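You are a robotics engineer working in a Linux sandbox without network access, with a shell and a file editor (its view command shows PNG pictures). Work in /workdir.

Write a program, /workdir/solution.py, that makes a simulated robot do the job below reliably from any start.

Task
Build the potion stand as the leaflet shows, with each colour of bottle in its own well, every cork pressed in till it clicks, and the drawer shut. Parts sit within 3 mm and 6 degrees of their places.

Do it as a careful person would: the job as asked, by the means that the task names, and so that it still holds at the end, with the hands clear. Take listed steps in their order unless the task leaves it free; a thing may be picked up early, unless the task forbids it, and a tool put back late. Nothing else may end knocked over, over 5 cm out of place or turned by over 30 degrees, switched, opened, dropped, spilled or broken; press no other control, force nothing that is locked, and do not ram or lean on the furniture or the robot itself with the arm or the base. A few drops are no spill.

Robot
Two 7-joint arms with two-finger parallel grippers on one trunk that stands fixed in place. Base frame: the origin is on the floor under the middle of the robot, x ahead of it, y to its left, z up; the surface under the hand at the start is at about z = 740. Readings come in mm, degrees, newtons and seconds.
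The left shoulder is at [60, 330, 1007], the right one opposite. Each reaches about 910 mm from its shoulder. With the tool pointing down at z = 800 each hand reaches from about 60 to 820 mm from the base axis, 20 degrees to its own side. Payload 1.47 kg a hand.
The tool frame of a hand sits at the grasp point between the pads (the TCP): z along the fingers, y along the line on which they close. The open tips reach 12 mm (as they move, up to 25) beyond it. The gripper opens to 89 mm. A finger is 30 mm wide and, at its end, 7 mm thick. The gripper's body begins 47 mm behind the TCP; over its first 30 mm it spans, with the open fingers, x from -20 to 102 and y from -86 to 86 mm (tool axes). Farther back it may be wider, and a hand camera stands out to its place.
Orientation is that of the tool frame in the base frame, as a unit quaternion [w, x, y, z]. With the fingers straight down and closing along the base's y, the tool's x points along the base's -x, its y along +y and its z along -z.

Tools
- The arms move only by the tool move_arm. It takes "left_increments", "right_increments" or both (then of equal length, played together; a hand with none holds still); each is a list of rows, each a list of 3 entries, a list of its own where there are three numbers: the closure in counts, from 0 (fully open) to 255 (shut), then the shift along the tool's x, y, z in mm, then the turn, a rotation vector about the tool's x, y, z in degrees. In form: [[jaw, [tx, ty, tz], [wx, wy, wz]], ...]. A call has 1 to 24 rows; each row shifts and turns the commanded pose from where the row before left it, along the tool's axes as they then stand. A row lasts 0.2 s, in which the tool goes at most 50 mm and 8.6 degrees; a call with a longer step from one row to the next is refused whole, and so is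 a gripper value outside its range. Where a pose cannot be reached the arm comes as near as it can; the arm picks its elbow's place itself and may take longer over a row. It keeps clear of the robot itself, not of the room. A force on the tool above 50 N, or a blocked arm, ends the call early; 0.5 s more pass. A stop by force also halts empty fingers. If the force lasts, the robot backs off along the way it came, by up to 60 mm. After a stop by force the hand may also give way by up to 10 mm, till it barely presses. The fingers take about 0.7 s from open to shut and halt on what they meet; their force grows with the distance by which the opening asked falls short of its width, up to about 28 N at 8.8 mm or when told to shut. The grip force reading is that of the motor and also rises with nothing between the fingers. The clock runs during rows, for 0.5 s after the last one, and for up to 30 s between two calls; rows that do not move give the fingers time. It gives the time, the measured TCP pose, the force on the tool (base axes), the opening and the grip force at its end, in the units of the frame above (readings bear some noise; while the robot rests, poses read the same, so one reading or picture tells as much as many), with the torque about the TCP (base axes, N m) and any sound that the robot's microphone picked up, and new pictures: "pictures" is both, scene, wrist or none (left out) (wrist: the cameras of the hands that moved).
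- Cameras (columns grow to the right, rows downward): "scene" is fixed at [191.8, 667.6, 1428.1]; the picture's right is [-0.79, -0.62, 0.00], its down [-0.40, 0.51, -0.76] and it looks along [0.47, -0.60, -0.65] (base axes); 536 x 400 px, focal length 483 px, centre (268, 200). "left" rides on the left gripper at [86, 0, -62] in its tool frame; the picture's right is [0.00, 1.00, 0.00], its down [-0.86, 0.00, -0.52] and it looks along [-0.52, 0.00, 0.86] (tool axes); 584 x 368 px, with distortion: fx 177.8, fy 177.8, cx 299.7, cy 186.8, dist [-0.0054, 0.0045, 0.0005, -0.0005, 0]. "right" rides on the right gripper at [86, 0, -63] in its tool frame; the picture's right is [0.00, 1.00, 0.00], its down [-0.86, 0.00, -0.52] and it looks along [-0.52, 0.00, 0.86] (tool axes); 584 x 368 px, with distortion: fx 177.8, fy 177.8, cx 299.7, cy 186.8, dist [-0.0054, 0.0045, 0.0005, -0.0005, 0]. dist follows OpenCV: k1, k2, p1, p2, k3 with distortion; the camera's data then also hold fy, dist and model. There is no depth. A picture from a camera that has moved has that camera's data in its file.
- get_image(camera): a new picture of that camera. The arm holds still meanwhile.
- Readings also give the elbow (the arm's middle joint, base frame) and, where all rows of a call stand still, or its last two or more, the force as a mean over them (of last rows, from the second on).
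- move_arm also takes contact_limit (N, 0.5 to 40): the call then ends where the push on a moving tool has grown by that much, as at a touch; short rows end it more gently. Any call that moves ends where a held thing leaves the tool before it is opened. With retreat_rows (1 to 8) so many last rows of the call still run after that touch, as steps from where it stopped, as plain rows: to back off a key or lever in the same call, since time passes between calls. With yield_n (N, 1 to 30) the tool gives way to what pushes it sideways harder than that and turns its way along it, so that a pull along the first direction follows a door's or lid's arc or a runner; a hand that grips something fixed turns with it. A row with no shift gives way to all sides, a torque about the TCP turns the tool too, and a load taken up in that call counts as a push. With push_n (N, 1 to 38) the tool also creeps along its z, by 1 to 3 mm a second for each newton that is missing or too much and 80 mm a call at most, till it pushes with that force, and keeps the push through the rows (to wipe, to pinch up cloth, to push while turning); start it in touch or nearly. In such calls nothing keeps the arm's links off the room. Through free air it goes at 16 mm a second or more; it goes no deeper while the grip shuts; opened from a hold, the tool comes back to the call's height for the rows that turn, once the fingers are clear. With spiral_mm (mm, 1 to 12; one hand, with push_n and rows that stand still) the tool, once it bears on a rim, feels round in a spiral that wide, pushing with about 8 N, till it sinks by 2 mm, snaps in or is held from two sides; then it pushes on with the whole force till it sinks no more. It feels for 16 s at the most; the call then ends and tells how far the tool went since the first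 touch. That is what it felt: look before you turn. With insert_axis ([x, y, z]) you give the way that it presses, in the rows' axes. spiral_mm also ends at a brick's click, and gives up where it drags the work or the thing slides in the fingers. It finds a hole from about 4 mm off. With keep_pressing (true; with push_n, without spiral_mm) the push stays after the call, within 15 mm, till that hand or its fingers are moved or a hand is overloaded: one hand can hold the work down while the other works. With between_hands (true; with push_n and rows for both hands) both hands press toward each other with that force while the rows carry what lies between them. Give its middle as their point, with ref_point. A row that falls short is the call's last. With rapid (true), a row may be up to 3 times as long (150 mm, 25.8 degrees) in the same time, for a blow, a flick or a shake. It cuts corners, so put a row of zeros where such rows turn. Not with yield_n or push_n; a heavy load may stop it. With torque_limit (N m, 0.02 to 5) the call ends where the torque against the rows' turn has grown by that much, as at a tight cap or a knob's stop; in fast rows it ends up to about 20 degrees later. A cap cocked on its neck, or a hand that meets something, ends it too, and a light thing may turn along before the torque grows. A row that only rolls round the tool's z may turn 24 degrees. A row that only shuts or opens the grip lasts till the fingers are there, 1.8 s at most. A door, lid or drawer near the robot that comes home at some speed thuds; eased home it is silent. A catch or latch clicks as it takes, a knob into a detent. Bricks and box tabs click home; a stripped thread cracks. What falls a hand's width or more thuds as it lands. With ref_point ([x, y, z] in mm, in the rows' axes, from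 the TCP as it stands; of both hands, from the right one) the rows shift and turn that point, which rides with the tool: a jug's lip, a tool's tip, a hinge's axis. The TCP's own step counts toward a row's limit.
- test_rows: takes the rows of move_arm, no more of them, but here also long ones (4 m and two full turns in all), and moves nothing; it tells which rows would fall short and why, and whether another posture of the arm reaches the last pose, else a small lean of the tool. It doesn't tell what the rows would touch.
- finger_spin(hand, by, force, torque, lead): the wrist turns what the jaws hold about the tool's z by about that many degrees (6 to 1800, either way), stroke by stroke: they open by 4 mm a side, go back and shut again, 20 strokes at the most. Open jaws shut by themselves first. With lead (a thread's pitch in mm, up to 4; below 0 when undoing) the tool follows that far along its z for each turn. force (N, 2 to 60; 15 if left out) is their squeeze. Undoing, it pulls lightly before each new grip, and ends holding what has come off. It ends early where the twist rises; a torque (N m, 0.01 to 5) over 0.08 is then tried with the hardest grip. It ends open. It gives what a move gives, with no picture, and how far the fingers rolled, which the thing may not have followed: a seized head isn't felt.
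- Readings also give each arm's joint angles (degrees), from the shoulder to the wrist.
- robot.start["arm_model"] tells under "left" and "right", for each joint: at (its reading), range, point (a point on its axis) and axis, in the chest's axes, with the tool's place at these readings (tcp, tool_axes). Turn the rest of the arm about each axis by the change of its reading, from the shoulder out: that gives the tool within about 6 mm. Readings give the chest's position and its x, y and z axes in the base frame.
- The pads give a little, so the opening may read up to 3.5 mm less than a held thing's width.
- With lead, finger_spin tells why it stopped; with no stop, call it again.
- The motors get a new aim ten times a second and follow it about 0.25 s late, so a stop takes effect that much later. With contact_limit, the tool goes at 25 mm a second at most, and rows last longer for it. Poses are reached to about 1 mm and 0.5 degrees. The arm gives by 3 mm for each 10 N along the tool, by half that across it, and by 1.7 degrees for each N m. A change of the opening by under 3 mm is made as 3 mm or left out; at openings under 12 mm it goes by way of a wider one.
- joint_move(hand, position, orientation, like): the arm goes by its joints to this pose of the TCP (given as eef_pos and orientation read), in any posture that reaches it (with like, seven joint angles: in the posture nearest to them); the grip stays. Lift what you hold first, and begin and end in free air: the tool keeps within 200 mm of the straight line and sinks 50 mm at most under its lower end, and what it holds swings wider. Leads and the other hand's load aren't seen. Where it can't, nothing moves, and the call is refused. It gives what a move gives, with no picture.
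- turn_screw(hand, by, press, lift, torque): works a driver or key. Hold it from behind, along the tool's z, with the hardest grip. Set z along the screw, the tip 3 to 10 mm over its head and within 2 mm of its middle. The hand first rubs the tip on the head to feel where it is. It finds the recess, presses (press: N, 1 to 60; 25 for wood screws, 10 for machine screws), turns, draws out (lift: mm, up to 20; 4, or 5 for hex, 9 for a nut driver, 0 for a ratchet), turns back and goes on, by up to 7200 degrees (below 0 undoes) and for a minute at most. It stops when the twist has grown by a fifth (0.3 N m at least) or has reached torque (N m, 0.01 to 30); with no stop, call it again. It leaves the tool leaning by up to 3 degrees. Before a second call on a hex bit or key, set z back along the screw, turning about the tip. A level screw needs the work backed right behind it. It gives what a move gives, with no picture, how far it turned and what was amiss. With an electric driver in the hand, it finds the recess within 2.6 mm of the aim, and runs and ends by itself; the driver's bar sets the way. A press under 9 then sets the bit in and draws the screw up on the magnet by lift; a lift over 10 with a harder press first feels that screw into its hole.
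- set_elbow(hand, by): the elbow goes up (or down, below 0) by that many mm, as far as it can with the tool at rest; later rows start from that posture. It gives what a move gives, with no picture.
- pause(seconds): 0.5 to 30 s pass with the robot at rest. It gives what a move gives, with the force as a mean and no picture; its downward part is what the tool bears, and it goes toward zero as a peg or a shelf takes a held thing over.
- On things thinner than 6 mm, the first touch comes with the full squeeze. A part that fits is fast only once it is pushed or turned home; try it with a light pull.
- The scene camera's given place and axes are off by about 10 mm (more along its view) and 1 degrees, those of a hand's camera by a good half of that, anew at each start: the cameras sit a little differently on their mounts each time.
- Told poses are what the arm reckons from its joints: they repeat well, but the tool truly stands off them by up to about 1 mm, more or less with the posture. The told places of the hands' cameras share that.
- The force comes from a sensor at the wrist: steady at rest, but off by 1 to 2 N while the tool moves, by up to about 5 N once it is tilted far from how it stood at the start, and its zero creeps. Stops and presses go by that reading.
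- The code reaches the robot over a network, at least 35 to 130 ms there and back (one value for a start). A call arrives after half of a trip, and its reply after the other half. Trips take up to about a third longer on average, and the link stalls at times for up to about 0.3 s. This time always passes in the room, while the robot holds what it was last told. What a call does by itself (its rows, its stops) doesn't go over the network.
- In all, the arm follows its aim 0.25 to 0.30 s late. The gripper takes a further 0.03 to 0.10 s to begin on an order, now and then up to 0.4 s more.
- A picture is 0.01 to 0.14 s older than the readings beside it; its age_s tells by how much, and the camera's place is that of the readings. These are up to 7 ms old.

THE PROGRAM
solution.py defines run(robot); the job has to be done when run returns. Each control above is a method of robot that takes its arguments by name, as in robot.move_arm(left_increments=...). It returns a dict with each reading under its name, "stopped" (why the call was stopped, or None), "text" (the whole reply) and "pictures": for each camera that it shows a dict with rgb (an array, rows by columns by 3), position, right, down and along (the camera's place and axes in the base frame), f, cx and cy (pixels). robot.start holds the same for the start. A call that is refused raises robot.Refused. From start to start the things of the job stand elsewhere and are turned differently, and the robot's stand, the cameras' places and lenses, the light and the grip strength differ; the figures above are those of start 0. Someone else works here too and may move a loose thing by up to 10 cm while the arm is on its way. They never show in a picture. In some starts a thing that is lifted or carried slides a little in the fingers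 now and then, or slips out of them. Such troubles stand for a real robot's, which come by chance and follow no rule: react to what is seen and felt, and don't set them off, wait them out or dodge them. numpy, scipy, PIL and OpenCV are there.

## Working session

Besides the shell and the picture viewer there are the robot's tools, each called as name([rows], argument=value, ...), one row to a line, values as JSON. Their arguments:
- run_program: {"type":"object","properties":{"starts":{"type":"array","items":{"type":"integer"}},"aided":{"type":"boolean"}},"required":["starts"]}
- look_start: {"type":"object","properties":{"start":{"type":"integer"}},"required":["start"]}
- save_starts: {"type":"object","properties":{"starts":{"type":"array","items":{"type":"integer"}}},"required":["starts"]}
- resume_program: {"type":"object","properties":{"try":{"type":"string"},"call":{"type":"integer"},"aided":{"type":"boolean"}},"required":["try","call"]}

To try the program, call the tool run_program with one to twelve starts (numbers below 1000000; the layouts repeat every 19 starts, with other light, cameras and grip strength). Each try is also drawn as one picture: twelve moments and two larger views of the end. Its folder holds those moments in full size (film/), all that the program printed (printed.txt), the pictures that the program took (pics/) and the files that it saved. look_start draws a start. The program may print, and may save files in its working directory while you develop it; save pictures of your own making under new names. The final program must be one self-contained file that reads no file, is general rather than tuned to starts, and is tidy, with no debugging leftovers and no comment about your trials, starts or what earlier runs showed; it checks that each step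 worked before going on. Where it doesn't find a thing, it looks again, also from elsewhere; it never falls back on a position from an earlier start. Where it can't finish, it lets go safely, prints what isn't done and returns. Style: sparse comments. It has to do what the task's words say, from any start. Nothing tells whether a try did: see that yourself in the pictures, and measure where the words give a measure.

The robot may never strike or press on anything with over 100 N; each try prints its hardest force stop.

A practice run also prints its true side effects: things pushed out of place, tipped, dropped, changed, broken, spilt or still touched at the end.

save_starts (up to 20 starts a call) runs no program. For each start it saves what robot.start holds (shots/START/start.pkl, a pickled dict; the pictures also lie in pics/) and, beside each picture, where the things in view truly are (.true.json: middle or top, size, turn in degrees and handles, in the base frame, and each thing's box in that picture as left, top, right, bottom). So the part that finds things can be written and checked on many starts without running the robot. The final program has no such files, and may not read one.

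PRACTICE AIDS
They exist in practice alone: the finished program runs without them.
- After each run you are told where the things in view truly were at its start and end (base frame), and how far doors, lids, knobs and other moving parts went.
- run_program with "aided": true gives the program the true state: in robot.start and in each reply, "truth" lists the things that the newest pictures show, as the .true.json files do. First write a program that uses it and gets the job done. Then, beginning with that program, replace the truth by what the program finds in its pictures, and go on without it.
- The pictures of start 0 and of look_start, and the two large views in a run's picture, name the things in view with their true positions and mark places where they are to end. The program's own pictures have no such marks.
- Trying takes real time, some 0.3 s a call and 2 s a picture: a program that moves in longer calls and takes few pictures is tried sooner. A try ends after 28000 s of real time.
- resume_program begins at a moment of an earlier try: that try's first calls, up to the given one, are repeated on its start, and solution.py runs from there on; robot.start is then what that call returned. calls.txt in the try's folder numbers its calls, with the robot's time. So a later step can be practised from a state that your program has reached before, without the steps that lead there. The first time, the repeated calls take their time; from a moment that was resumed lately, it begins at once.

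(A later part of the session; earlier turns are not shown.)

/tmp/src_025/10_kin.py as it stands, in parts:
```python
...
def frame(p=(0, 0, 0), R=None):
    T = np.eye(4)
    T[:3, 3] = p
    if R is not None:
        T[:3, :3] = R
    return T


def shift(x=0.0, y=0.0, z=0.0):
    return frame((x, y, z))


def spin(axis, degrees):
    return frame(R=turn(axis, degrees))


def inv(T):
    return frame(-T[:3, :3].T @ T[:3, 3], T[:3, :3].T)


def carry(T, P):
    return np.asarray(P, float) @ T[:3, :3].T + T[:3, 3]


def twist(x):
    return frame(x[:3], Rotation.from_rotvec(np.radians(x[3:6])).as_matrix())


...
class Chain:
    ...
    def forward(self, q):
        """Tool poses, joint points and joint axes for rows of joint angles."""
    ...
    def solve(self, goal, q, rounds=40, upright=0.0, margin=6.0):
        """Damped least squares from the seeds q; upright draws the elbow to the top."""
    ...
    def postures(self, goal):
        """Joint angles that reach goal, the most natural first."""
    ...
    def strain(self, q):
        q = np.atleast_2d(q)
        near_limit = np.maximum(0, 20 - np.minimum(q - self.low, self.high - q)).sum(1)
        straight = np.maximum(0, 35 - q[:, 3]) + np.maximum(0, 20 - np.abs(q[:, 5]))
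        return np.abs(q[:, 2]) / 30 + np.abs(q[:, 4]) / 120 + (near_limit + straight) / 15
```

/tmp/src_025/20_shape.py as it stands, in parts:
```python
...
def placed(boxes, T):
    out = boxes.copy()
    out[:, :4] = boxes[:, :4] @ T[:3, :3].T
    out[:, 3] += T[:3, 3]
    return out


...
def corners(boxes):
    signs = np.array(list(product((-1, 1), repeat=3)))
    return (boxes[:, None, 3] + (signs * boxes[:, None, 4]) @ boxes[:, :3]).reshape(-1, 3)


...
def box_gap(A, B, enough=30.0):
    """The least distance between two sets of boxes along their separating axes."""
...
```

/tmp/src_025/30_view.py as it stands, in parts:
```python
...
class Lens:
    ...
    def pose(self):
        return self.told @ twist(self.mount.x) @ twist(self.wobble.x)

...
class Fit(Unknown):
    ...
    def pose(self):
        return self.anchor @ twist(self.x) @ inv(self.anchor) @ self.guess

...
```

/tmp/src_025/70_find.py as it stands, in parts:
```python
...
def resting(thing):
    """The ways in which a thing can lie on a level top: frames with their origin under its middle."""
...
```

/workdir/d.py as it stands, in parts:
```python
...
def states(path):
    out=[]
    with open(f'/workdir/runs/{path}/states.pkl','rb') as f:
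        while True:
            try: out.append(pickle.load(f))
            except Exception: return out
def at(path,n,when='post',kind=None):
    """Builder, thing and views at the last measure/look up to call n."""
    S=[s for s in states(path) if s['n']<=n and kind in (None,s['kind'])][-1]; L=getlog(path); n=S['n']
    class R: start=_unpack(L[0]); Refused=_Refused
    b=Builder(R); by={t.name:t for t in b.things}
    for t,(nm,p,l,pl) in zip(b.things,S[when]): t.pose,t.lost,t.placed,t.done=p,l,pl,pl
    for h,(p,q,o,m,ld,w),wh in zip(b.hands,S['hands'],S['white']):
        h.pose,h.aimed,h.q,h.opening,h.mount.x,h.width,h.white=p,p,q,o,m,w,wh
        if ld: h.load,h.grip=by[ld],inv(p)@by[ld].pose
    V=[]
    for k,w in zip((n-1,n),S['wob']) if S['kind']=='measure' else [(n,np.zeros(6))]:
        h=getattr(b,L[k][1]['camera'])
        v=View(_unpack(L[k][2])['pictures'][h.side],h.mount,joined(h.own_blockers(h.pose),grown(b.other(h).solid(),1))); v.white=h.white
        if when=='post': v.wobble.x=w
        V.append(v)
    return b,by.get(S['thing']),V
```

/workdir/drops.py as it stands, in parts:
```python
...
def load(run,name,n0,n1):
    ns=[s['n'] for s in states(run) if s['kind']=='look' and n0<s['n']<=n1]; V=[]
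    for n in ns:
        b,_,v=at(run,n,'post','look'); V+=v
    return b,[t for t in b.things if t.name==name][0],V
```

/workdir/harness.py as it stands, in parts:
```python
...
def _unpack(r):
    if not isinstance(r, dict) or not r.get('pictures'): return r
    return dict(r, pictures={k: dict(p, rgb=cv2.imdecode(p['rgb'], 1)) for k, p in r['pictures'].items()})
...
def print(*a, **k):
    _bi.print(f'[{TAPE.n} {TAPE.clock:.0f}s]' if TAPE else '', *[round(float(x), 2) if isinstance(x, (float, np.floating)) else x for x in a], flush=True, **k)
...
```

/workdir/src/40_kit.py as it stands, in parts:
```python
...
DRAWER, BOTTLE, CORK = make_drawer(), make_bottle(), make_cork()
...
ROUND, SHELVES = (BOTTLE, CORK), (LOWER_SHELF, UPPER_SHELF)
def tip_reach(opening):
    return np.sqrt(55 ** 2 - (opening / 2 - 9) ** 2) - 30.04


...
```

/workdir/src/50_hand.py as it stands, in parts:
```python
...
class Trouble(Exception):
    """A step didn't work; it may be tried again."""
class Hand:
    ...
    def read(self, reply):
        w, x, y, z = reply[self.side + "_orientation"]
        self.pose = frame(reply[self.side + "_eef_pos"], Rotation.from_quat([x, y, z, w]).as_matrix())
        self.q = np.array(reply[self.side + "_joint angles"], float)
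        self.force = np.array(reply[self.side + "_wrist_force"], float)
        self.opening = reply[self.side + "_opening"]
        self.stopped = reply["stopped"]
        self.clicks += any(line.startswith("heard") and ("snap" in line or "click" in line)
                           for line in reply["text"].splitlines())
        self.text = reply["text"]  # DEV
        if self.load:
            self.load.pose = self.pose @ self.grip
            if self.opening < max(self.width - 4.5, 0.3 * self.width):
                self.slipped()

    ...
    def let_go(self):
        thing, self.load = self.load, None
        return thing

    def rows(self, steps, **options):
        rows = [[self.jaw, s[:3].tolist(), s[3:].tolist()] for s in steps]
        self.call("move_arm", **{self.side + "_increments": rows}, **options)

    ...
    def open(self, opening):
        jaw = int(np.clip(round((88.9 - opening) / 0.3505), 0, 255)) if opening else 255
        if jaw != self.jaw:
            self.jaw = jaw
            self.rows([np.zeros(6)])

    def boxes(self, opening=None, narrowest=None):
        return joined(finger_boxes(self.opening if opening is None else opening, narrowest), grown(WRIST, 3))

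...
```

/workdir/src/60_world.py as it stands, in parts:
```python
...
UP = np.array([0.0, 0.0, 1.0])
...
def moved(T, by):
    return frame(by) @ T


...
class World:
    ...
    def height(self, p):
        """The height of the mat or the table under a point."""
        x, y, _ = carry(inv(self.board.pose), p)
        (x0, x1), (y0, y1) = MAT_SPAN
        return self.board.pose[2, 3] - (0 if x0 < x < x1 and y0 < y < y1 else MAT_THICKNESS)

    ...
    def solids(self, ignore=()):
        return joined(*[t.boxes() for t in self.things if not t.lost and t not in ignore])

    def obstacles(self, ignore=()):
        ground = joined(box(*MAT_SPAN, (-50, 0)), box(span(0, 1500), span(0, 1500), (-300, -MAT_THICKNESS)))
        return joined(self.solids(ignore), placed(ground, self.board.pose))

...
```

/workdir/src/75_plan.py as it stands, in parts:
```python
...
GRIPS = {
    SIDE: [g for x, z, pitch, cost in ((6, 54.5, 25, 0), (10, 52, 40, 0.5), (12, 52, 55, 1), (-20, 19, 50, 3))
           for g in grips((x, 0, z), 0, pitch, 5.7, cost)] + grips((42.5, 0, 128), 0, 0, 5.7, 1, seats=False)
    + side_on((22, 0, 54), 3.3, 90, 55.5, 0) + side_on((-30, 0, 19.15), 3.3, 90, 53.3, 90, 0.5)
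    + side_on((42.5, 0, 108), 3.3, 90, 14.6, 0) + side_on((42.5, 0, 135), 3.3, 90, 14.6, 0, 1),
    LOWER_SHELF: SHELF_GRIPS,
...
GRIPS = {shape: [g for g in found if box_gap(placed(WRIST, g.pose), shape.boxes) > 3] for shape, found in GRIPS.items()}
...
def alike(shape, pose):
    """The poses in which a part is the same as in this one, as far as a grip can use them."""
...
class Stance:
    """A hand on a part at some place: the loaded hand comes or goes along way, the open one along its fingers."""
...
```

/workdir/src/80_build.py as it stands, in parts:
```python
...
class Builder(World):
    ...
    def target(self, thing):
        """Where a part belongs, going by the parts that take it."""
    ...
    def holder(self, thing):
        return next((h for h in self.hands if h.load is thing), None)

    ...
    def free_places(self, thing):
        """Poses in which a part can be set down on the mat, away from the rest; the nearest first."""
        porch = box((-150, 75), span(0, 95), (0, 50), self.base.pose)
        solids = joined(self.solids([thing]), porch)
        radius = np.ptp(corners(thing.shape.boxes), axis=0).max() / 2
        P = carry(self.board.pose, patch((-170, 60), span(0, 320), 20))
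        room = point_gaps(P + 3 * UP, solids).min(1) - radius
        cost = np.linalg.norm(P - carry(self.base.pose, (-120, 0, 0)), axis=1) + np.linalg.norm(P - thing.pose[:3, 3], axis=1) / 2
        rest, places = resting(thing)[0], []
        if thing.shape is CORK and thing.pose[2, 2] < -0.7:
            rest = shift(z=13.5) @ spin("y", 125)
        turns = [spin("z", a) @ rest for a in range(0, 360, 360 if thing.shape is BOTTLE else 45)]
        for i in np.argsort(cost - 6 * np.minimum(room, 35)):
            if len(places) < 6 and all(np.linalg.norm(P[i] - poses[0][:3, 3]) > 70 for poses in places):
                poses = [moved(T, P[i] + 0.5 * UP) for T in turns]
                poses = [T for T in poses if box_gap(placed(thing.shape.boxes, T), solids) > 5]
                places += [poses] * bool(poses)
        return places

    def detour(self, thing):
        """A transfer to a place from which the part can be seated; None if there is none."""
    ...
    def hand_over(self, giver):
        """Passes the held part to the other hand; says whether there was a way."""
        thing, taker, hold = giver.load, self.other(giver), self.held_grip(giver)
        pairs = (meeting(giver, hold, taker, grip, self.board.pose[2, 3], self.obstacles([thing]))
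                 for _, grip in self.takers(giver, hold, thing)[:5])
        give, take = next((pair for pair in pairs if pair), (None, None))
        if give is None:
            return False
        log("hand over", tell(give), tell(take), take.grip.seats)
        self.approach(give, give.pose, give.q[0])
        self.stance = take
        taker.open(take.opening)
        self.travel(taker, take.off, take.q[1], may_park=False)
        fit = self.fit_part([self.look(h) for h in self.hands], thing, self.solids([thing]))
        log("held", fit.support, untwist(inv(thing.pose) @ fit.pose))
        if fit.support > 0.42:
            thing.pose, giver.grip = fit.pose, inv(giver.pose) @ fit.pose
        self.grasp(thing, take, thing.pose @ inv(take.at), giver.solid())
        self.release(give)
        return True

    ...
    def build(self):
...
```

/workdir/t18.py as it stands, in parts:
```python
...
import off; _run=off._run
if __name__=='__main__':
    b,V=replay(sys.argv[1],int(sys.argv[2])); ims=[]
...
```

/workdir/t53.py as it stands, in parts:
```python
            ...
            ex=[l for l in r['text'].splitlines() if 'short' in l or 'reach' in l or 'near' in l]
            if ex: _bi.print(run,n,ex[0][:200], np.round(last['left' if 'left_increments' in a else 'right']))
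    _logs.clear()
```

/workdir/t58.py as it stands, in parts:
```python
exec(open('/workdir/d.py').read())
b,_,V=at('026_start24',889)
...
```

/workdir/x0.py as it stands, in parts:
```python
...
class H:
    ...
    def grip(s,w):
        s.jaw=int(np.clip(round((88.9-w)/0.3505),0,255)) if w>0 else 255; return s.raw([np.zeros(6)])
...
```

```bash
cd /workdir && cat > t60.py <<'E'
exec(open('d.py').read())
for run,n in (('027_start29',531),('027_start21',567)):
    b,_,V=at(run,n,'post','look')
    t=[t for t in b.things if t.name=='blue bottle'][0]
    S=[s for s in states(run) if s['n']>n][0]
    t.pose=[p for nm,p,l,pl in S['pre'] if nm==t.name][0]; t.lost=False
    _bi.print(run,t.pose.round(2),b.board.pose[:3,3], 'low',corners(t.boxes()).min(0))
    ob=b.obstacles([t])
    for hand in b.hands:
        for g in GRIPS[BOTTLE]:
            for s in [Stance(hand,g,a,26*UP,ob,(16,9,5),(0,1,2.2)) for a in alike(BOTTLE,t.pose)]:
                T=s.at@g.pose
                _bi.print(hand.side,T[:3,2].round(2),T[:3,0].round(1),'reach',round(np.linalg.norm(carry(T,(0,0,-279))-hand.chain.points[0])),'room',getattr(s,'room',None),s.cost,s.q is not None if s.cost<np.inf else None, [round(hand.chain.strain(q)[0],1) for q in hand.chain.postures(T)[:3]])
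    _bi.print(b.detour(t))
E
OMP_NUM_THREADS=1 python t60.py
```

```text
027_start29 [[  0.04   0.05  -1.   339.66]
 [  0.01  -1.    -0.05 255.49]
 [ -1.    -0.01  -0.04 750.12]
 [  0.     0.     0.     1.  ]] [555.58  29.15 745.71] low [293.77 242.77 737.82]
left [1.   0.05 0.  ] [0. 0. 1.] reach 276 room -48.11182318102813 inf None [0.7, 1.1, 1.6]
left [1.   0.05 0.  ] [ 0. -0. -1.] reach 276 room -101.12275419817612 inf None [0.7, 1.1, 5.8]
left [ 0.94  0.05 -0.34] [0.3 0.  0.9] reach 179 room None inf None [1.3, 3.4, 8.4]
left [ 0.94  0.05 -0.34] [-0.3 -0.  -0.9] reach 179 room None inf None [1.5, 1.9, 3.4]
left [ 0.71  0.04 -0.71] [0.7 0.  0.7] reach 107 room None inf None [5.0, 6.3, 7.6]
left [ 0.71  0.04 -0.71] [-0.7 -0.  -0.7] reach 107 room None inf None [4.8, 7.5]
left [ 0.5   0.03 -0.87] [0.9 0.  0.5] reach 137 room None inf None [2.5, 5.9, 6.6]
left [ 0.5   0.03 -0.87] [-0.9 -0.  -0.5] reach 137 room None inf None [2.5, 6.6]
left [ 0.  0. -1.] [1.  0.1 0. ] reach 270 room 1.6344322439242092 2.39779451785893 True [0.6, 3.1, 3.8]
left [ 0.  0. -1.] [-1.  -0.1 -0. ] reach 270 room 1.6344322439242092 2.39779451785893 True [1.0, 3.1, 3.1]
right [1.   0.05 0.  ] [0. 0. 1.] reach 625 room -48.11182318102813 inf None [0.8]
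right [1.   0.05 0.  ] [ 0. -0. -1.] reach 625 room -101.12275419817612 inf None [0.8]
right [ 0.94  0.05 -0.34] [0.3 0.  0.9] reach 590 room -10.258757388058683 inf None [0.7]
right [ 0.94  0.05 -0.34] [-0.3 -0.  -0.9] reach 590 room -67.93109507604673 inf None [0.7]
right [ 0.71  0.04 -0.71] [0.7 0.  0.7] reach 576 room 2.025542498763059 1.765584755831981 False [0.5]
right [ 0.71  0.04 -0.71] [-0.7 -0.  -0.7] reach 576 room -13.330597706099923 inf None [0.5]
right [ 0.5   0.03 -0.87] [0.9 0.  0.5] reach 586 room 2.9956374527500316 1.2419830502788995 False [0.4]
right [ 0.5   0.03 -0.87] [-0.9 -0.  -0.5] reach 586 room 2.9956374527500316 1.2419830502788995 False [0.4]
right [ 0.  0. -1.] [1.  0.1 0. ] reach 639 room 1.6344322439242092 2.1906878980905913 True [0.0]
right [ 0.  0. -1.] [-1.  -0.1 -0. ] reach 639 room 1.6344322439242092 2.1906878980905913 False [0.0]
None
027_start21 [[  0.07  -0.02  -1.   270.2 ]
 [  0.    -1.     0.02  21.97]
 [ -1.    -0.    -0.07 753.42]
 [  0.     0.     0.     1.  ]] [ 479.65 -120.81  745.95] low [224.28  10.76 740.3 ]
left [ 1.   -0.02  0.  ] [0. 0. 1.] reach 410 room -45.154397433698975 inf None [1.6, 2.7, 4.4]
left [ 1.   -0.02  0.  ] [-0. -0. -1.] reach 410 room -98.1641228280125 inf None [0.6, 2.5, 3.1]
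left [ 0.94 -0.02 -0.34] [ 0.3 -0.   0.9] reach 350 room -7.30193133539089 inf None [0.9, 2.7, 4.2]
left [ 0.94 -0.02 -0.34] [-0.3  0.  -0.9] reach 350 room -64.97382020759947 inf None [0.7, 3.0, 3.4]
left [ 0.71 -0.01 -0.71] [ 0.7 -0.   0.7] reach 307 room 2.788814608013979 1.271284300404297 False [0.7, 0.9, 3.7]
left [ 0.71 -0.01 -0.71] [-0.7  0.  -0.7] reach 307 room -10.374272190642529 inf None [0.7, 2.1, 4.7]
left [ 0.5  -0.01 -0.87] [ 0.9 -0.   0.5] reach 307 room 5.95879199200607 1.4250928434404255 False [0.6, 1.0, 3.9]
left [ 0.5  -0.01 -0.87] [-0.9  0.  -0.5] reach 307 room 5.95879199200607 1.4250928434404255 False [0.6, 1.0, 3.9]
left [ 0. -0. -1.] [ 1. -0.  0.] reach 362 room 4.598553215128675 1.8317040722270832 True [0.0, 2.8, 2.8]
left [ 0. -0. -1.] [-1.  0. -0.] reach 362 room 4.598553215128675 1.8317040722270832 True [0.0, 2.8, 2.8]
right [ 1.   -0.02  0.  ] [0. 0. 1.] reach 453 room -45.154397433698975 inf None [1.8, 2.3, 4.4]
right [ 1.   -0.02  0.  ] [-0. -0. -1.] reach 453 room -98.1641228280125 inf None [0.6, 2.8, 4.3]
right [ 0.94 -0.02 -0.34] [ 0.3 -0.   0.9] reach 399 room -7.30193133539089 inf None [0.9, 1.5, 4.0]
right [ 0.94 -0.02 -0.34] [-0.3  0.  -0.9] reach 399 room -64.97382020759947 inf None [0.7, 2.5, 4.0]
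right [ 0.71 -0.01 -0.71] [ 0.7 -0.   0.7] reach 359 room 2.788814608013979 1.0618475113711847 False [0.6, 0.9, 4.4]
right [ 0.71 -0.01 -0.71] [-0.7  0.  -0.7] reach 359 room -10.374272190642529 inf None [0.6, 1.3, 5.1]
right [ 0.5  -0.01 -0.87] [ 0.9 -0.   0.5] reach 357 room 5.95879199200607 1.2243207188161405 False [0.5, 1.1, 4.0]
right [ 0.5  -0.01 -0.87] [-0.9  0.  -0.5] reach 357 room 5.95879199200607 1.2243207188161405 False [0.5, 1.1, 2.9]
right [ 0. -0. -1.] [ 1. -0.  0.] reach 401 room 4.598553215128675 1.6758277175525336 True [0.0, 2.8, 2.8]
right [ 0. -0. -1.] [-1.  0. -0.] reach 401 room 4.598553215128675 1.6758277175525336 True [0.0, 2.8, 2.8]
None
```

```bash
cd /workdir && cat src/70_find.py
```

```text
# ---------------------------------------------------------------- finding things

FIXED = [1e-3] * 6
BRASS = (0.25, -1.0)
ON_END, OVER, FLAT = spin("y", 90), spin("x", 180), spin("x", 90)
RESTS = {BOTTLE: [np.eye(4), ON_END], CORK: [ON_END, OVER, np.eye(4)], DRAWER: [np.eye(4), OVER, ON_END],
         SIDE: [FLAT, inv(FLAT)], SIGN: [ON_END, inv(ON_END)],
         LOWER_SHELF: [np.eye(4), OVER, ON_END, inv(ON_END)], UPPER_SHELF: [np.eye(4), OVER, ON_END, inv(ON_END)]}


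def sweep(views, shape, seeds, half, step, others=joined(), most=200):
    """Slides each seed pose over a level grid; the best pose of each with its score, best first."""
    line = np.arange(-half, half + 0.1, step)
    grid = np.array([(x, y, 0) for x in line for y in line])
    found = []
    for seed in seeds:
        score, total = 0.0, 4.0
        for view in views:
            P, _, normal, _, weight = view.outline(shape, seed, others, most)
            if len(P):
                score, total = score + view.match(P + grid[:, None], normal, weight), total + weight.sum()
        if total > 4:
            found.append((np.max(score) / total, moved(seed, grid[np.argmax(score)])))
    return sorted(found, key=lambda f: -f[0])


def finger_fit(hand, picture):
    view = View(picture, hand.mount, joined(), (0.05, 0.03))
    return Fit(finger_edges(hand.opening), hand.pose, FIXED, views=[view])


def align_camera(hand, fingers):
    """Where the camera really sits, from the outlines of its own fingers."""
    views = [f.views[0] for f in fingers]
    best = -1.0
    line = np.arange(-21, 22, 3.0)
    grid = np.array(list(product(line, repeat=3)))
    score = 0
    for f, view in zip(fingers, views):
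        P, _, normal, _, weight = view.outline(f.shape, f.pose)
        score = score + view.match(P - (grid @ view.told[:3, :3].T)[:, None], normal, weight)
    for start in grid[np.argsort(-score)[:6]]:
        hand.mount.x = np.r_[start, 0, 0, 0]
        Problem(views, fingers, mounts=True).solve((4, 3, 2, 1.5))
        support = np.mean([f.support for f in fingers])
        if support > best:
            best, x = support, hand.mount.x
    hand.mount.x = x
    return best


def find_board(views, table):
    seeds = [shift(x, y, table + MAT_THICKNESS) @ spin("z", a)
             for x, y, a in product(range(330, 800, 80), range(-240, 250, 80), range(-12, 13, 3))]
    best = None
    for _, seed in sweep(views, BOARD, seeds, 40, 8, most=300)[:6]:
        fit = Fit(BOARD, seed, [8, 8, 4, 0.2, 0.2, 2])
        fit.scatter(views)
        for view in views:
            view.wobble = Unknown([1, 1, 1, 0.6, 0.6, 0.6])
        Problem(views, [fit]).solve((5, 4, 3, 2, 1.5))
        if best is None or fit.support > best.support:
            best = fit
    return best


def likeness(rgb, white, tint):
    """From 0 to 1, how well colours agree with a tint: (red, blue) against green, as logarithms over the mat's."""
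    light = np.log((np.maximum(rgb, 0) + 6) / (white + 6))
    chroma, size = light[..., ::2] - light[..., 1:2], np.linalg.norm(tint)
    along = chroma @ unit(tint)
    aside = chroma @ (unit(tint)[::-1] * (1, -1))
    return np.clip(2.5 * along / size - 0.75, 0, 1) * np.exp(-(aside / (0.06 + 0.15 * np.abs(along))) ** 2)


def resting(thing):
    """The ways in which a thing can lie on a level top: frames with their origin under its middle."""
    poses = []
    for R in RESTS[thing.shape]:
        P = corners(placed(thing.shape.boxes, R))
        middle = (P.min(0) + P.max(0)) / 2
        poses.append(shift(-middle[0], -middle[1], -P[:, 2].min()) @ R)
    return poses


class Search:
    """Finds loose things in a set of views: first by colour, seen from above, then by their edges."""

    STEP = 2.5

    def __init__(self, world, views, centre, half):
        self.world, self.views, self.fits = world, views, {}
        n = int(half / self.STEP)
        self.grid = patch(span(centre[0], n * self.STEP), span(centre[1], n * self.STEP), self.STEP - 1e-6)
        self.grid = self.grid.reshape(2 * n + 1, -1, 3)

    @cached_property
    def maps(self):
        """Each view laid onto a plane just over the mat, with the weight that its cells have."""
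        P = self.grid.reshape(-1, 3) + (self.world.board.pose[2, 3] + 4.5) * UP
        out = []
        for view in self.views:
            weight = np.clip((460 - np.linalg.norm(P - view.pose[:3, 3], axis=1)) / 250, 0, 1) ** 2
            near = np.nonzero(weight)[0]
            weight[near] *= view.shows(P[near], grown(self.world.solids(), 1.5))
            uv = np.float32(view.project(P)).reshape(*self.grid.shape[:2], 2)
            top = cv2.remap(view.image, uv, None, cv2.INTER_LINEAR, borderMode=cv2.BORDER_REPLICATE)
            out.append((top, np.float32(weight).reshape(top.shape[:2]), view.white))
        return out

    def spots(self, thing):
        """The likeliest places of a thing on the bench, by its colour."""
        size = np.sort(np.ptp(corners(thing.shape.boxes), axis=0))[1] / self.STEP
        heat = total = 0.0
        for top, weight, white in self.maps:
            like = likeness(top, white, thing.tint)
            if thing.shape is CORK:
                plain = cv2.medianBlur(np.uint8(np.clip(top, 0, 255)), 15)
                odd = np.linalg.norm(np.log((top + 6) / (plain + 6.0)), axis=2)
                like = like * np.clip(odd / 0.4 - 0.15, 0, 1)
            heat = heat + np.sqrt(cv2.GaussianBlur(np.float32(like * (weight > 0)), (0, 0), size / 3)) * weight
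            total = total + weight
        heat = np.float32(heat / (total + 0.1))
        if thing.shape is CORK:
            heat -= 0.7 * np.maximum(*[cv2.morphologyEx(heat, cv2.MORPH_OPEN, np.ones(k)) for k in ((1, 19), (19, 1))])
        peaks = np.argwhere((heat == cv2.dilate(heat, np.ones((int(size) | 1,) * 2))) & (heat > 0.2))
        spots = [(heat[i, j], self.grid[i, j] + self.world.height(self.grid[i, j]) * UP) for i, j in peaks]
        others = self.world.solids([thing])
        return sorted([s for s in spots if point_gaps(s[1][None] + 4.5 * UP, others).min() > 1], key=lambda s: -s[0])[:12]

    def nearest(self, p, others):
        views = [v for v in self.views if v.shows(p[None] + 10 * UP, others, 8)[0]]
        return sorted(views, key=lambda v: np.linalg.norm(v.pose[:3, 3] - p))

    def fit(self, thing, p):
        """The best fit of a bottle or cork that rests near a point."""
        others = grown(self.world.solids([thing]), 1)
        views, size = self.nearest(p, others)[:4], np.ptp(corners(thing.shape.boxes), axis=0).max()
        seeds = [frame(p) @ spin("z", a) @ rest for rest in resting(thing)
                 for a in range(0, 360, 360 if abs(rest[2, 2]) > 0.9 else 20)]
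        fits = [Fit(thing.shape, seed, [3, 3, 2, 4, 4, 10], views=views)
                for _, seed in sweep(views, thing.shape, seeds, 2 + size / 3, 1.5 + size / 80, others)[:5]]
        for fit in fits:
            Problem(views, [fit], others, steady=True).solve()
        return max(fits, key=lambda f: f.support, default=None)

    def on_bench(self, thing):
        best, merit = None, 0.0
        for heat, p in self.spots(thing):
            if heat > merit:
                key = thing.shape, *p
                if key not in self.fits:
                    self.fits[key] = self.fit(thing, p)
                fit = self.fits[key]
                if (fit and fit.support > 0.48 and fit.seen > 30 and heat * fit.support > merit
                        and box_gap(placed(thing.shape.boxes, fit.pose), self.world.solids([thing])) > -2.5):
                    best, merit = fit, heat * fit.support
        return best

    def anywhere(self, thing):
        places = [] if thing.pose is None else [thing.pose[:3, 3] * (1, 1, 0) + self.world.board.pose[2, 3] * UP]
        for _, p in self.spots(thing):
            if len(places) < 4 and all(np.linalg.norm(p - other) > 90 for other in places):
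                places.append(p)
        for p in places:
            views = self.nearest(p, joined())[:5]
            fit = Hunt(self.world, views, thing).run(p, 120) if len(views) > 1 else None
            if fit:
                return fit
        return None

    def find(self, thing, perched=False):
        """Gives a thing its pose if it is there; says whether it was."""
        fit = self.on_bench(thing) if thing.shape in ROUND and not perched else self.anywhere(thing)
        if fit:
            thing.pose, thing.lost = fit.pose, False
            log("found", thing.name, fit.pose[:3, 3], fit.pose[:3, 2], fit.support)
        return fit is not None
```

```bash
cd /workdir && ls runs | grep -E '^02[2-7]' | tr '\n' ' '; du -sh runs; df -h . | tail -1; cat t45.py; cat dev.py; cat ed.py; for r in runs/02[5-7]*; do grep -h -E "found|isn't where" $r/trace.txt | awk '{n=substr($1,2)+0} n>70' | cut -c1-110 | sed "s|^|${r#runs/} |"; done | head -70
```

```text
022_start3 023_start3 024_start1 024_start11 024_start12 024_start13 024_start14 024_start15 024_start16 024_start17 024_start18 024_start9 025_start1 025_start11 025_start12 025_start13 025_start14 025_start15 025_start9 026_start22 026_start24 026_start28 026_start32 026_start33 026_start35 026_start36 026_start37 027_start19 027_start21 027_start23 027_start25 027_start26 027_start27 027_start29 027_start52 4.8G	runs
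/dev/vda        252G  6.6G   75G   9% /
exec(open('drops.py').read())
C=list(cases())
for i in map(int,sys.argv[1:]):
    run,name,n0,n1,c=C[i]; t=truth(*C[i])
    b,th,V=load(run,name,n0,n1); t0=time.time()
    import pickle,os
    cf=f'/tmp/case{i}.pkl'
    if not os.path.exists(cf):
        with contextlib.redirect_stdout(io.StringIO()): Search(b,V[:4],c,140).find(th)
        pickle.dump((th.pose,th.lost),open(cf,'wb'))
    th.pose,th.lost=pickle.load(open(cf,'rb'))
    for o in b.parts[:b.parts.index(th)]: o.pose,o.lost,o.placed=b.base.pose@o.seat,False,True
    t0=time.time(); p=b.plan(th); msg='direct '+tell(p.pick) if p.pick else ''
    if not p.pick:
        s=b.relay(th); msg='no relay'
        if s:
            h=s.hand; msg='pick '+tell(s)+f' w{s.grip.width}'; h.pose,h.q,h.opening=s.pose,s.q[0],s.grip.width; th.pose=s.at; h.take(th,s.grip.seats)
            for k in range(3):
                hold=b.held_grip(h); o=b.other(h); T=b.takers(h,hold,th)
                pr=next((m for m in (meeting(h,hold,o,g,b.board.pose[2,3],b.obstacles([th])) for _,g in T[:5]) if m),None)
                if not pr: msg+=' | no meeting'; break
                g,tk=pr; msg+=f' | {T[0][0]:.1f} give {tell(g)[:14]} take {tell(tk)[:14]} w{tk.grip.width} z{tk.at[2,3]:.0f}'
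                h.let_go(); h=o; h.pose,h.q,h.opening=tk.pose,tk.q[0],tk.grip.width; th.pose=tk.at; h.take(th,tk.grip.seats)
                if h.seats and b.held_stance(h,alike(th.shape,b.goal(th)[0]),b.goal(th)[1],b.around_seat(th)): msg+=' SEAT'; break
    _bi.print(i,name[:9],f'tilt{t["tilt"]} {time.time()-t0:.0f}s',msg,flush=True)
import glob,pickle,json,time,sys
for _f in sorted(glob.glob('/workdir/src/*.py')): exec(compile(open(_f).read(),_f,'exec'))
np.set_printoptions(precision=2,suppress=True,linewidth=170)
def draw(view,items,scale=3,crop=True,gamma=0.7,others=None,reach=1.5,pad=25,flip=True):
    im=(255*(np.clip(view.image,0,255)/255)**gamma).astype(np.uint8)[:,:,::-1]
    im=cv2.resize(im,None,fx=scale,fy=scale,interpolation=cv2.INTER_CUBIC); U=[]
    for k,(sh,T) in enumerate(items):
        o=joined(*[placed(grown(s.boxes,.6),t) for j,(s,t) in enumerate(items) if j!=k],*([] if others is None else [others]))
        P,uv,n,b,l=view.outline(sh,T,o)
        if not len(P): continue
        off,st=view.edges(uv,n,b,reach); U.append(uv)
        for p,a,s in zip(uv,off,st):
            cv2.circle(im,tuple(np.rint(((p+.5)*scale-.5)*16).astype(int)),16 if scale>2 else 10,(0,255,0) if s>.2 and abs(a)<.5 else (0,255,255) if s>.2 else (0,0,255),-1,cv2.LINE_AA,4)
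    if crop and U:
        U=np.concatenate(U); a=(np.maximum(U.min(0)-pad,0)*scale).astype(int); b=((U.max(0)+pad)*scale).astype(int); im=im[a[1]:b[1],a[0]:b[0]]
    return np.ascontiguousarray(im[::-1,::-1] if flip and view.size[0]==584 else im)
def pack(ims,W=1900,name='/workdir/v/a.png'):
    out=np.zeros((9000,W,3),np.uint8); x=y=h=0
    for im in ims:
        im=im[:,:W]
        if x+im.shape[1]>W: x=0;y+=h+4;h=0
        out[y:y+im.shape[0],x:x+im.shape[1]]=im; x+=im.shape[1]+4; h=max(h,im.shape[0])
    cv2.imwrite(name,out[:y+h])
def label(im,t): cv2.putText(im,str(t),(3,14),0,0.5,(0,0,255),1); return im
def sub(f,a,b,n=1):
    s=open(f).read(); assert s.count(a)>=1,(f,a); assert n==0 or s.count(a)==n,(f,a,s.count(a)); open(f,'w').write(s.replace(a,b))
K,S,V,KIT,H,W,F,HU,P,B=['/workdir/src/'+x for x in ('10_kin.py','20_shape.py','30_view.py','40_kit.py','50_hand.py','60_world.py','70_find.py','72_hunt.py','75_plan.py','80_build.py')]
025_start1 [109 154s] found drawer [ 598.5 -358.1  746.2] [-0. -0.  1.] 0.84
025_start1 [109 154s] found yellow bottle [550.3 238.4 746.3] [-0. -0.  1.] 0.72
025_start1 [109 154s] found pink bottle [388.4  53.4 746.1] [0. 0. 1.] 0.82
025_start1 [109 154s] found green bottle [538.1  77.6 745.8] [-0.  0.  1.] 0.79
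025_start1 [109 154s] found red bottle [642.5 207.4 746.1] [-0.  0.  1.] 0.78
025_start1 [109 154s] found blue bottle [375.3 215.1 746.7] [0. 0. 1.] 0.71
025_start1 [109 154s] found cork of the yellow bottle [436.7 -76.4 753. ] [ 1.   0.1 -0.1] 0.7
025_start1 [109 154s] found cork of the pink bottle [501.4 138.3 753. ] [-0.2 -1.  -0.1] 0.67
025_start1 [109 154s] found cork of the green bottle [480.8   3.3 752.9] [-1.  0. -0.] 0.63
025_start1 [109 154s] found cork of the red bottle [446.2 163.6 753.2] [ 0.7 -0.8 -0. ] 0.59
025_start1 [109 154s] found cork of the blue bottle [356.  259.7 748.2] [-0.4  0.9 -0. ] 0.51
025_start1 [664 938s] found cork of the blue bottle [518.   43.2 753.3] [-0.3 -1.  -0. ] 0.7
025_start1 [824 1170s] found cork of the blue bottle [ 496.4 -247.4  753.8] [-1. -0.  0.] 0.71
025_start11 [91 119s] found drawer [ 655.7 -301.9  745.8] [ 0. -0.  1.] 0.78
025_start11 [91 119s] found yellow bottle [433.8 356.4 753.5] [-0.   1.  -0.1] 0.69
025_start11 [91 119s] found pink bottle [400.6 206.7 746.3] [0. 0. 1.] 0.82
025_start11 [91 119s] found green bottle [521.6 261.9 745.9] [-0.  0.  1.] 0.76
025_start11 [91 119s] found red bottle [298.8 368.2 753.9] [-0.1  1.  -0.1] 0.64
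025_start11 [91 119s] found blue bottle [503.5 323.8 746.4] [-0. -0.  1.] 0.77
025_start11 [91 119s] found cork of the yellow bottle [448.9 190.5 752.9] [ 0.9  0.5 -0. ] 0.72
025_start11 [91 119s] found cork of the pink bottle [555.3 304.3 752.8] [-0.8 -0.6 -0.1] 0.69
025_start11 [91 119s] found cork of the green bottle [431.5 296.3 752.5] [-0.5 -0.9 -0. ] 0.64
025_start11 [91 119s] found cork of the red bottle [360.1 343.  753.1] [ 1.   0.1 -0. ] 0.63
025_start11 [91 119s] found cork of the blue bottle [304.2  60.5 753.6] [-0.9 -0.4 -0. ] 0.59
025_start11 [320 449s] found drawer [ 655.5 -298.6  745.5] [0. 0. 1.] 0.73
025_start11 [356 507s] found drawer [ 645.3 -295.   747. ] [0. 0. 1.] 0.73
025_start11 [399 580s] found drawer [ 574.3 -296.7  757.8] [0. 0. 1.] 0.73
025_start12 [104 138s] found drawer [ 645.9 -267.5  745.7] [-0. -0.  1.] 0.85
025_start12 [104 138s] found yellow bottle [403.  315.1 753.3] [-1.  0. -0.] 0.71
025_start12 [104 138s] found pink bottle [495.4 328.6 745.7] [0. 0. 1.] 0.78
025_start12 [104 138s] found green bottle [766.9 253.9 745.6] [-0. -0.  1.] 0.83
025_start12 [104 138s] found red bottle [545.  151.  745.5] [0. 0. 1.] 0.84
025_start12 [104 138s] found blue bottle [485.  184.3 745.8] [-0.  0.  1.] 0.84
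025_start12 [104 138s] found cork of the yellow bottle [503.5 266.1 752. ] [-0.2 -1.  -0.1] 0.73
025_start12 [104 138s] found cork of the pink bottle [465.3 260.1 752.2] [-0.6 -0.8 -0. ] 0.72
025_start12 [104 138s] found cork of the green bottle [511.   78.9 752.3] [ 1.  -0.3 -0.1] 0.67
025_start12 [104 138s] found cork of the red bottle [543.  311.4 753. ] [1.  0.1 0. ] 0.63
025_start12 [104 138s] found cork of the blue bottle [425.8 131.6 752.7] [ 1.   0.3 -0. ] 0.7
025_start13 [110 152s] found drawer [ 501.8 -262.   744.9] [-0.  0.  1.] 0.76
025_start13 [110 152s] found yellow bottle [627.3 257.5 745.2] [-0.  0.  1.] 0.73
025_start13 [110 152s] found pink bottle [410.2 205.4 745. ] [-0. -0.  1.] 0.76
025_start13 [110 152s] found green bottle [288.1 113.3 750.6] [-1. -0. -0.] 0.57
025_start13 [110 152s] found red bottle [465.7 211.9 745.1] [0. 0. 1.] 0.73
025_start13 [110 152s] found blue bottle [491.3 336.9 744.4] [-0. -0.  1.] 0.73
025_start13 [110 152s] found cork of the yellow bottle [582.2 212.4 752.3] [-1.  -0.3 -0. ] 0.65
025_start13 [110 152s] found cork of the pink bottle [368.9 340.2 751.9] [-0.9 -0.3 -0.1] 0.68
025_start13 [110 152s] found cork of the green bottle [629.6 370.9 745.6] [-0.5 -0.9 -0. ] 0.56
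025_start13 [110 152s] found cork of the red bottle [259.5 146.7 746.1] [ 0.2  1.  -0.1] 0.58
025_start13 [110 152s] found cork of the blue bottle [276.8  50.5 747.4] [0.9 0.4 0.1] 0.5
025_start13 [155 235s] TROUBLE the right side isn't where it was
025_start13 [222 350s] found right side [643.9 -65.7 762. ] [ 0.1 -1.  -0. ] 0.66
025_start13 [244 392s] found right side [644.4 -58.1 754.5] [ 0.1 -1.  -0. ] 0.77
025_start13 [477 753s] TROUBLE the right side isn't to be found
025_start14 [104 149s] found drawer [ 775.9 -171.6  747.7] [-0. -0.  1.] 0.81
025_start14 [104 149s] found yellow bottle [606.  339.4 747.5] [-0. -0.  1.] 0.68
025_start14 [104 149s] found pink bottle [692.7 281.9 747.5] [-0. -0.  1.] 0.66
025_start14 [104 149s] found green bottle [390.9 356.9 754.3] [-1.  -0.1 -0.1] 0.7
025_start14 [104 149s] found red bottle [528.5 210.3 747.5] [-0.  0.  1.] 0.8
025_start14 [104 149s] found blue bottle [666.2 387.4 747.5] [0. 0. 1.] 0.71
025_start14 [104 149s] found cork of the yellow bottle [465.9 410.9 754. ] [-0.2  1.  -0. ] 0.73
025_start14 [104 149s] found cork of the pink bottle [701.8 159.6 755.4] [-0.8  0.6 -0. ] 0.68
025_start14 [104 149s] found cork of the green bottle [642.8 244.8 754.7] [-0.8  0.6 -0.1] 0.67
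025_start14 [104 149s] found cork of the red bottle [670.5 343.1 754.9] [ 1.   0.2 -0. ] 0.64
025_start14 [104 149s] found cork of the blue bottle [559.1 418.7 754. ] [-0.9  0.5 -0. ] 0.67
025_start14 [456 673s] TROUBLE the red bottle isn't where it was
025_start14 [469 691s] found red bottle [550.  241.1 746.4] [-0.  0.  1.] 0.72
025_start14 [743 1086s] found cork of the blue bottle [659.4 265.4 753.6] [-0.8  0.6 -0.1] 0.75
025_start14 [817 1190s] found cork of the blue bottle [703.7 159.3 753.8] [-0.7  0.7 -0. ] 0.69
025_start14 [834 1217s] found cork of the blue bottle [703.7 159.  753.4] [-0.7  0.7 -0. ] 0.72
025_start14 [852 1246s] found cork of the blue bottle [703.2 160.  754.8] [-0.8  0.7 -0. ] 0.72
```

```bash
cd /workdir && cat > mock.py <<'E'
"""Planning-only simulation: python mock.py seed0 seed1 [chaos]"""
exec(open('/workdir/d.py').read())
RUNS={0:'027_start19',1:'025_start1',2:'027_start21',3:'026_start22',4:'027_start23',5:'026_start24',6:'027_start25',7:'027_start26',8:'027_start27',9:'026_start28',10:'027_start29',11:'025_start11',12:'025_start12',13:'026_start32',14:'027_start52',15:'025_start15',16:'026_start35',17:'026_start36',18:'026_start37'}
def layout(k):
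    f=f'/tmp/layout{k}.pkl'
    if not os.path.exists(f):
        S=[s for s in states(RUNS[k]) if s['kind']=='look' and not any(l for _,_,l,_ in s['post'])][0]
        with open(f'/workdir/runs/{RUNS[k]}/log.pkl','rb') as g: st=_unpack(pickle.load(g))
        pickle.dump((st,S['post']),open(f,'wb'))
    return pickle.load(open(f,'rb'))
class Mock:
    Refused=_Refused
    def __init__(s,start):
        s.start=start; s.r={k:v for k,v in start.items() if k!='pictures'}; s.r['text']=''; s.width={'left':0,'right':0}; s.calls=0; s.short=0
        s.ch={k:Chain(start,k) for k in s.width}
    def pose(s,k):
        w,x,y,z=s.r[k+'_orientation']; return frame(s.r[k+'_eef_pos'],Rotation.from_quat([x,y,z,w]).as_matrix())
    def put(s,k,T,q):
        x,y,z,w=Rotation.from_matrix(T[:3,:3]).as_quat(); s.r[k+'_orientation']=[w,x,y,z]; s.r[k+'_eef_pos']=T[:3,3]; s.r[k+'_joint angles']=q
    def move_arm(s,**kw):
        k='left' if 'left_increments' in kw else 'right'; T=s.pose(k); q=np.array(s.r[k+'_joint angles']); s.calls+=1
        for jaw,t,w in kw[k+'_increments']:
            T=T@twist(np.r_[t,w])
            if any(t) or any(w):
                Q,ok=s.ch[k].solve(T,q,margin=0); q=Q[0]
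                if not ok[0]: T=s.ch[k].forward(q)[0][0]; s.short+=1; break
        if jaw<255: s.width[k]=0
        s.r[k+'_opening']=max(s.width[k],88.9-.3505*jaw,0); s.put(k,T,q); return dict(s.r)
    def joint_move(s,hand,position,orientation,like):
        w,x,y,z=orientation; s.calls+=1; s.put(hand,frame(position,Rotation.from_quat([x,y,z,w]).as_matrix()),np.array(like)); return dict(s.r)
    def pause(s,**kw): return dict(s.r)
LOG=[]
def log(*a):
    LOG.append(a)
    if VERBOSE and a[0] not in ('peck','closed','short','sits','watch','pushed'): _bi.print('   ',*[x.round(1) if isinstance(x,np.ndarray) else x for x in a])
def print(*a): pass
VERBOSE=False
class Sim(Builder):
    def __init__(s,k,seed,chaos):
        start,state=layout(k); super().__init__(Mock(start)); s.rng=np.random.default_rng(seed); s.chaos=chaos; s.events=[]
        for t,(nm,p,l,pl) in zip(s.things,state): t.pose,t.lost=p,l
    def calibrate(s): pass
    def take_stock(s): pass
    def look(s,h): return None
    def scatter(s,t,centre,radius,rests,tries=200):
        for _ in range(tries):
            a,r=s.rng.uniform(0,2*np.pi),radius*np.sqrt(s.rng.random()); p=centre+r*np.array([np.cos(a),np.sin(a),0]); p[2]=s.height(p)
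            T=frame(p)@spin('z',s.rng.uniform(0,360))@rests[s.rng.integers(len(rests))]
            bx=placed(t.shape.boxes,T); low=carry(inv(s.board.pose),corners(bx))
            if box_gap(bx,s.solids([t]))>1 and low[:,0].min()>-275 and low[:,0].max()<115+200*(np.abs(low[:,1]).min()>230) and all(s.height(c)<=p[2]+.1 for c in corners(bx)):
                t.pose=T; s.events.append(f'{t.name[:14]}@{carry(inv(s.board.pose),p)[:2].round()} z{T[:3,2].round(1)}'); log('EVENT',s.events[-1]); return
    def confirm(s,t,view):
        if s.rng.random()<s.chaos and (t.shape in ROUND or t is s.drawer):
            rest=max(resting(t),key=lambda R:R[2,:3]@t.pose[2,:3])
            s.scatter(t,corners(t.boxes()).mean(0),100,[rest]); t.lost=True; raise Trouble(f'{t.name} moved')
    def seek(s,t): t.lost=False
    def grasp(s,t,st,c,o):
        op=st.hand.open
        def open_(w):
            if w==0: s.robot.width[st.hand.side]=st.grip.width
            op(w)
        st.hand.open=open_
        try: super().grasp(t,st,c,o)
        finally: del st.hand.open
    def pick(s,t,st):
        super().pick(t,st); h=st.hand
        if t.shape in ROUND:
            k=1 if t.shape is CORK else .5; e=s.rng.normal(size=6)*np.array([.6,.2,.6,.5,2.2,.5])*k; A=shift(z=tip_reach(h.width)-5)
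            s.slide=A@twist(e)@inv(A)
        else: s.slide=np.eye(4)
        if s.rng.random()<s.chaos*.7:
            h.let_go(); s.robot.width[h.side]=0; h.rows([np.zeros(6)]); t.lost=True
            c=corners(t.boxes()).mean(0); c=c+(s.target(t)[:3,3]-c)*s.rng.random()**2
            s.scatter(t,c,70,resting(t)); raise Trouble(f'{t.name} dropped')
    def fit_part(s,V,t,o):
        class f: support=0; pose=t.pose
        return f
    def measure(s,t):
        h=s.holder(t)
        if h: h.grip=s.slide@h.grip; s.slide=np.eye(4); t.pose=h.pose@h.grip
        else: t.pose=s.target(t)
        return True
    def watch(s,*a,**k):
        if WATCH: super().watch(*a,**k)
    def deep_enough(s,*a): return True
    def shove(s,*a): super().shove(*a); return True
    def set_down(s,st):
        t=st.hand.load; super().set_down(st); t.pose=st.at
        if t.shape is CORK and -.95<t.pose[2,2]<-.3:
            a=np.degrees(np.arctan2(t.pose[1,2],t.pose[0,2])); p=t.pose[:3,3].copy(); p[2]=s.height(p); t.pose=frame(p)@spin('z',a)@resting(t)[0]
    def drag(s,t):
        ok=super().drag(t)
        if ok:
            t.pose=moved(t.pose,[l for l in LOG if l[0]=='drag'][-1][4]); c=corners(t.boxes()); t.pose=moved(t.pose,(max(map(s.height,c))-c[:,2].min())*UP)
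        return ok
WATCH=False
def one(seed,chaos,k=None):
    k=seed%19 if k is None else k; LOG.clear(); t0=time.time(); b=Sim(k,seed,chaos)
    try: b.build(); err=''
    except Exception: err=_tb.format_exc()[-500:]
    tr=[str(l[1]) for l in LOG if l[0]=='TROUBLE' and not str(l[1]).endswith(('moved','dropped'))]
    nd=[t.name for t in b.parts if not t.done]
    _bi.print(seed,'L%d'%k,f'{time.time()-t0:.0f}s','calls',b.robot.calls,'short',b.robot.short,'ev',len(b.events),{w:sum(l[0]==w for l in LOG) for w in ('set down','drag','hand over') if any(l[0]==w for l in LOG)},'NOT DONE %s %s'%(nd[:2],b.events) if nd else 'ok',list(dict.fromkeys(tr))[:4] or '',err,flush=True)
    return b
if __name__=='__main__' and len(sys.argv)>2:
    VERBOSE='v' in sys.argv; WATCH='w' in sys.argv
    for seed in range(int(sys.argv[1]),int(sys.argv[2])): one(seed,float(sys.argv[3]) if len(sys.argv)>3 else 0)
E
export OMP_NUM_THREADS=1; (timeout 550 python mock.py 0 10 0 > o1.txt 2>&1 &) ; timeout 550 python mock.py 10 19 0 > o2.txt 2>&1; sleep 20; cat o1.txt o2.txt
```

```text
0 L0 59s calls 457 short 0 ev 0 {'set down': 1} ok ['the cork of the blue bottle has shifted too far in the fingers'] 
1 L1 70s calls 424 short 0 ev 0 {} ok  
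2 L2 85s calls 390 short 0 ev 0 {'set down': 1} NOT DONE ['blue bottle', 'cork of the blue bottle'] [] ['no grip for the blue bottle'] 
3 L3 59s calls 443 short 0 ev 0 {'set down': 1} ok  
4 L4 65s calls 446 short 0 ev 0 {'set down': 1} ok  
5 L5 89s calls 457 short 0 ev 0 {'set down': 1} ok  
6 L6 89s calls 446 short 0 ev 0 {'set down': 1} ok  
10 L10 89s calls 379 short 0 ev 0 {'set down': 1} NOT DONE ['blue bottle', 'cork of the blue bottle'] [] ['no grip for the blue bottle'] 
11 L11 63s calls 437 short 0 ev 0 {} ok  
12 L12 78s calls 437 short 0 ev 0 {} ok  
13 L13 77s calls 454 short 0 ev 0 {'set down': 1} ok  
14 L14 96s calls 452 short 0 ev 0 {'set down': 2} ok  
15 L15 106s calls 427 short 0 ev 0 {} NOT DONE ['cork of the blue bottle'] [] ['the cork of the blue bottle has shifted too far in the fingers', 'no place to set the cork of the blue bottle down'] 
```

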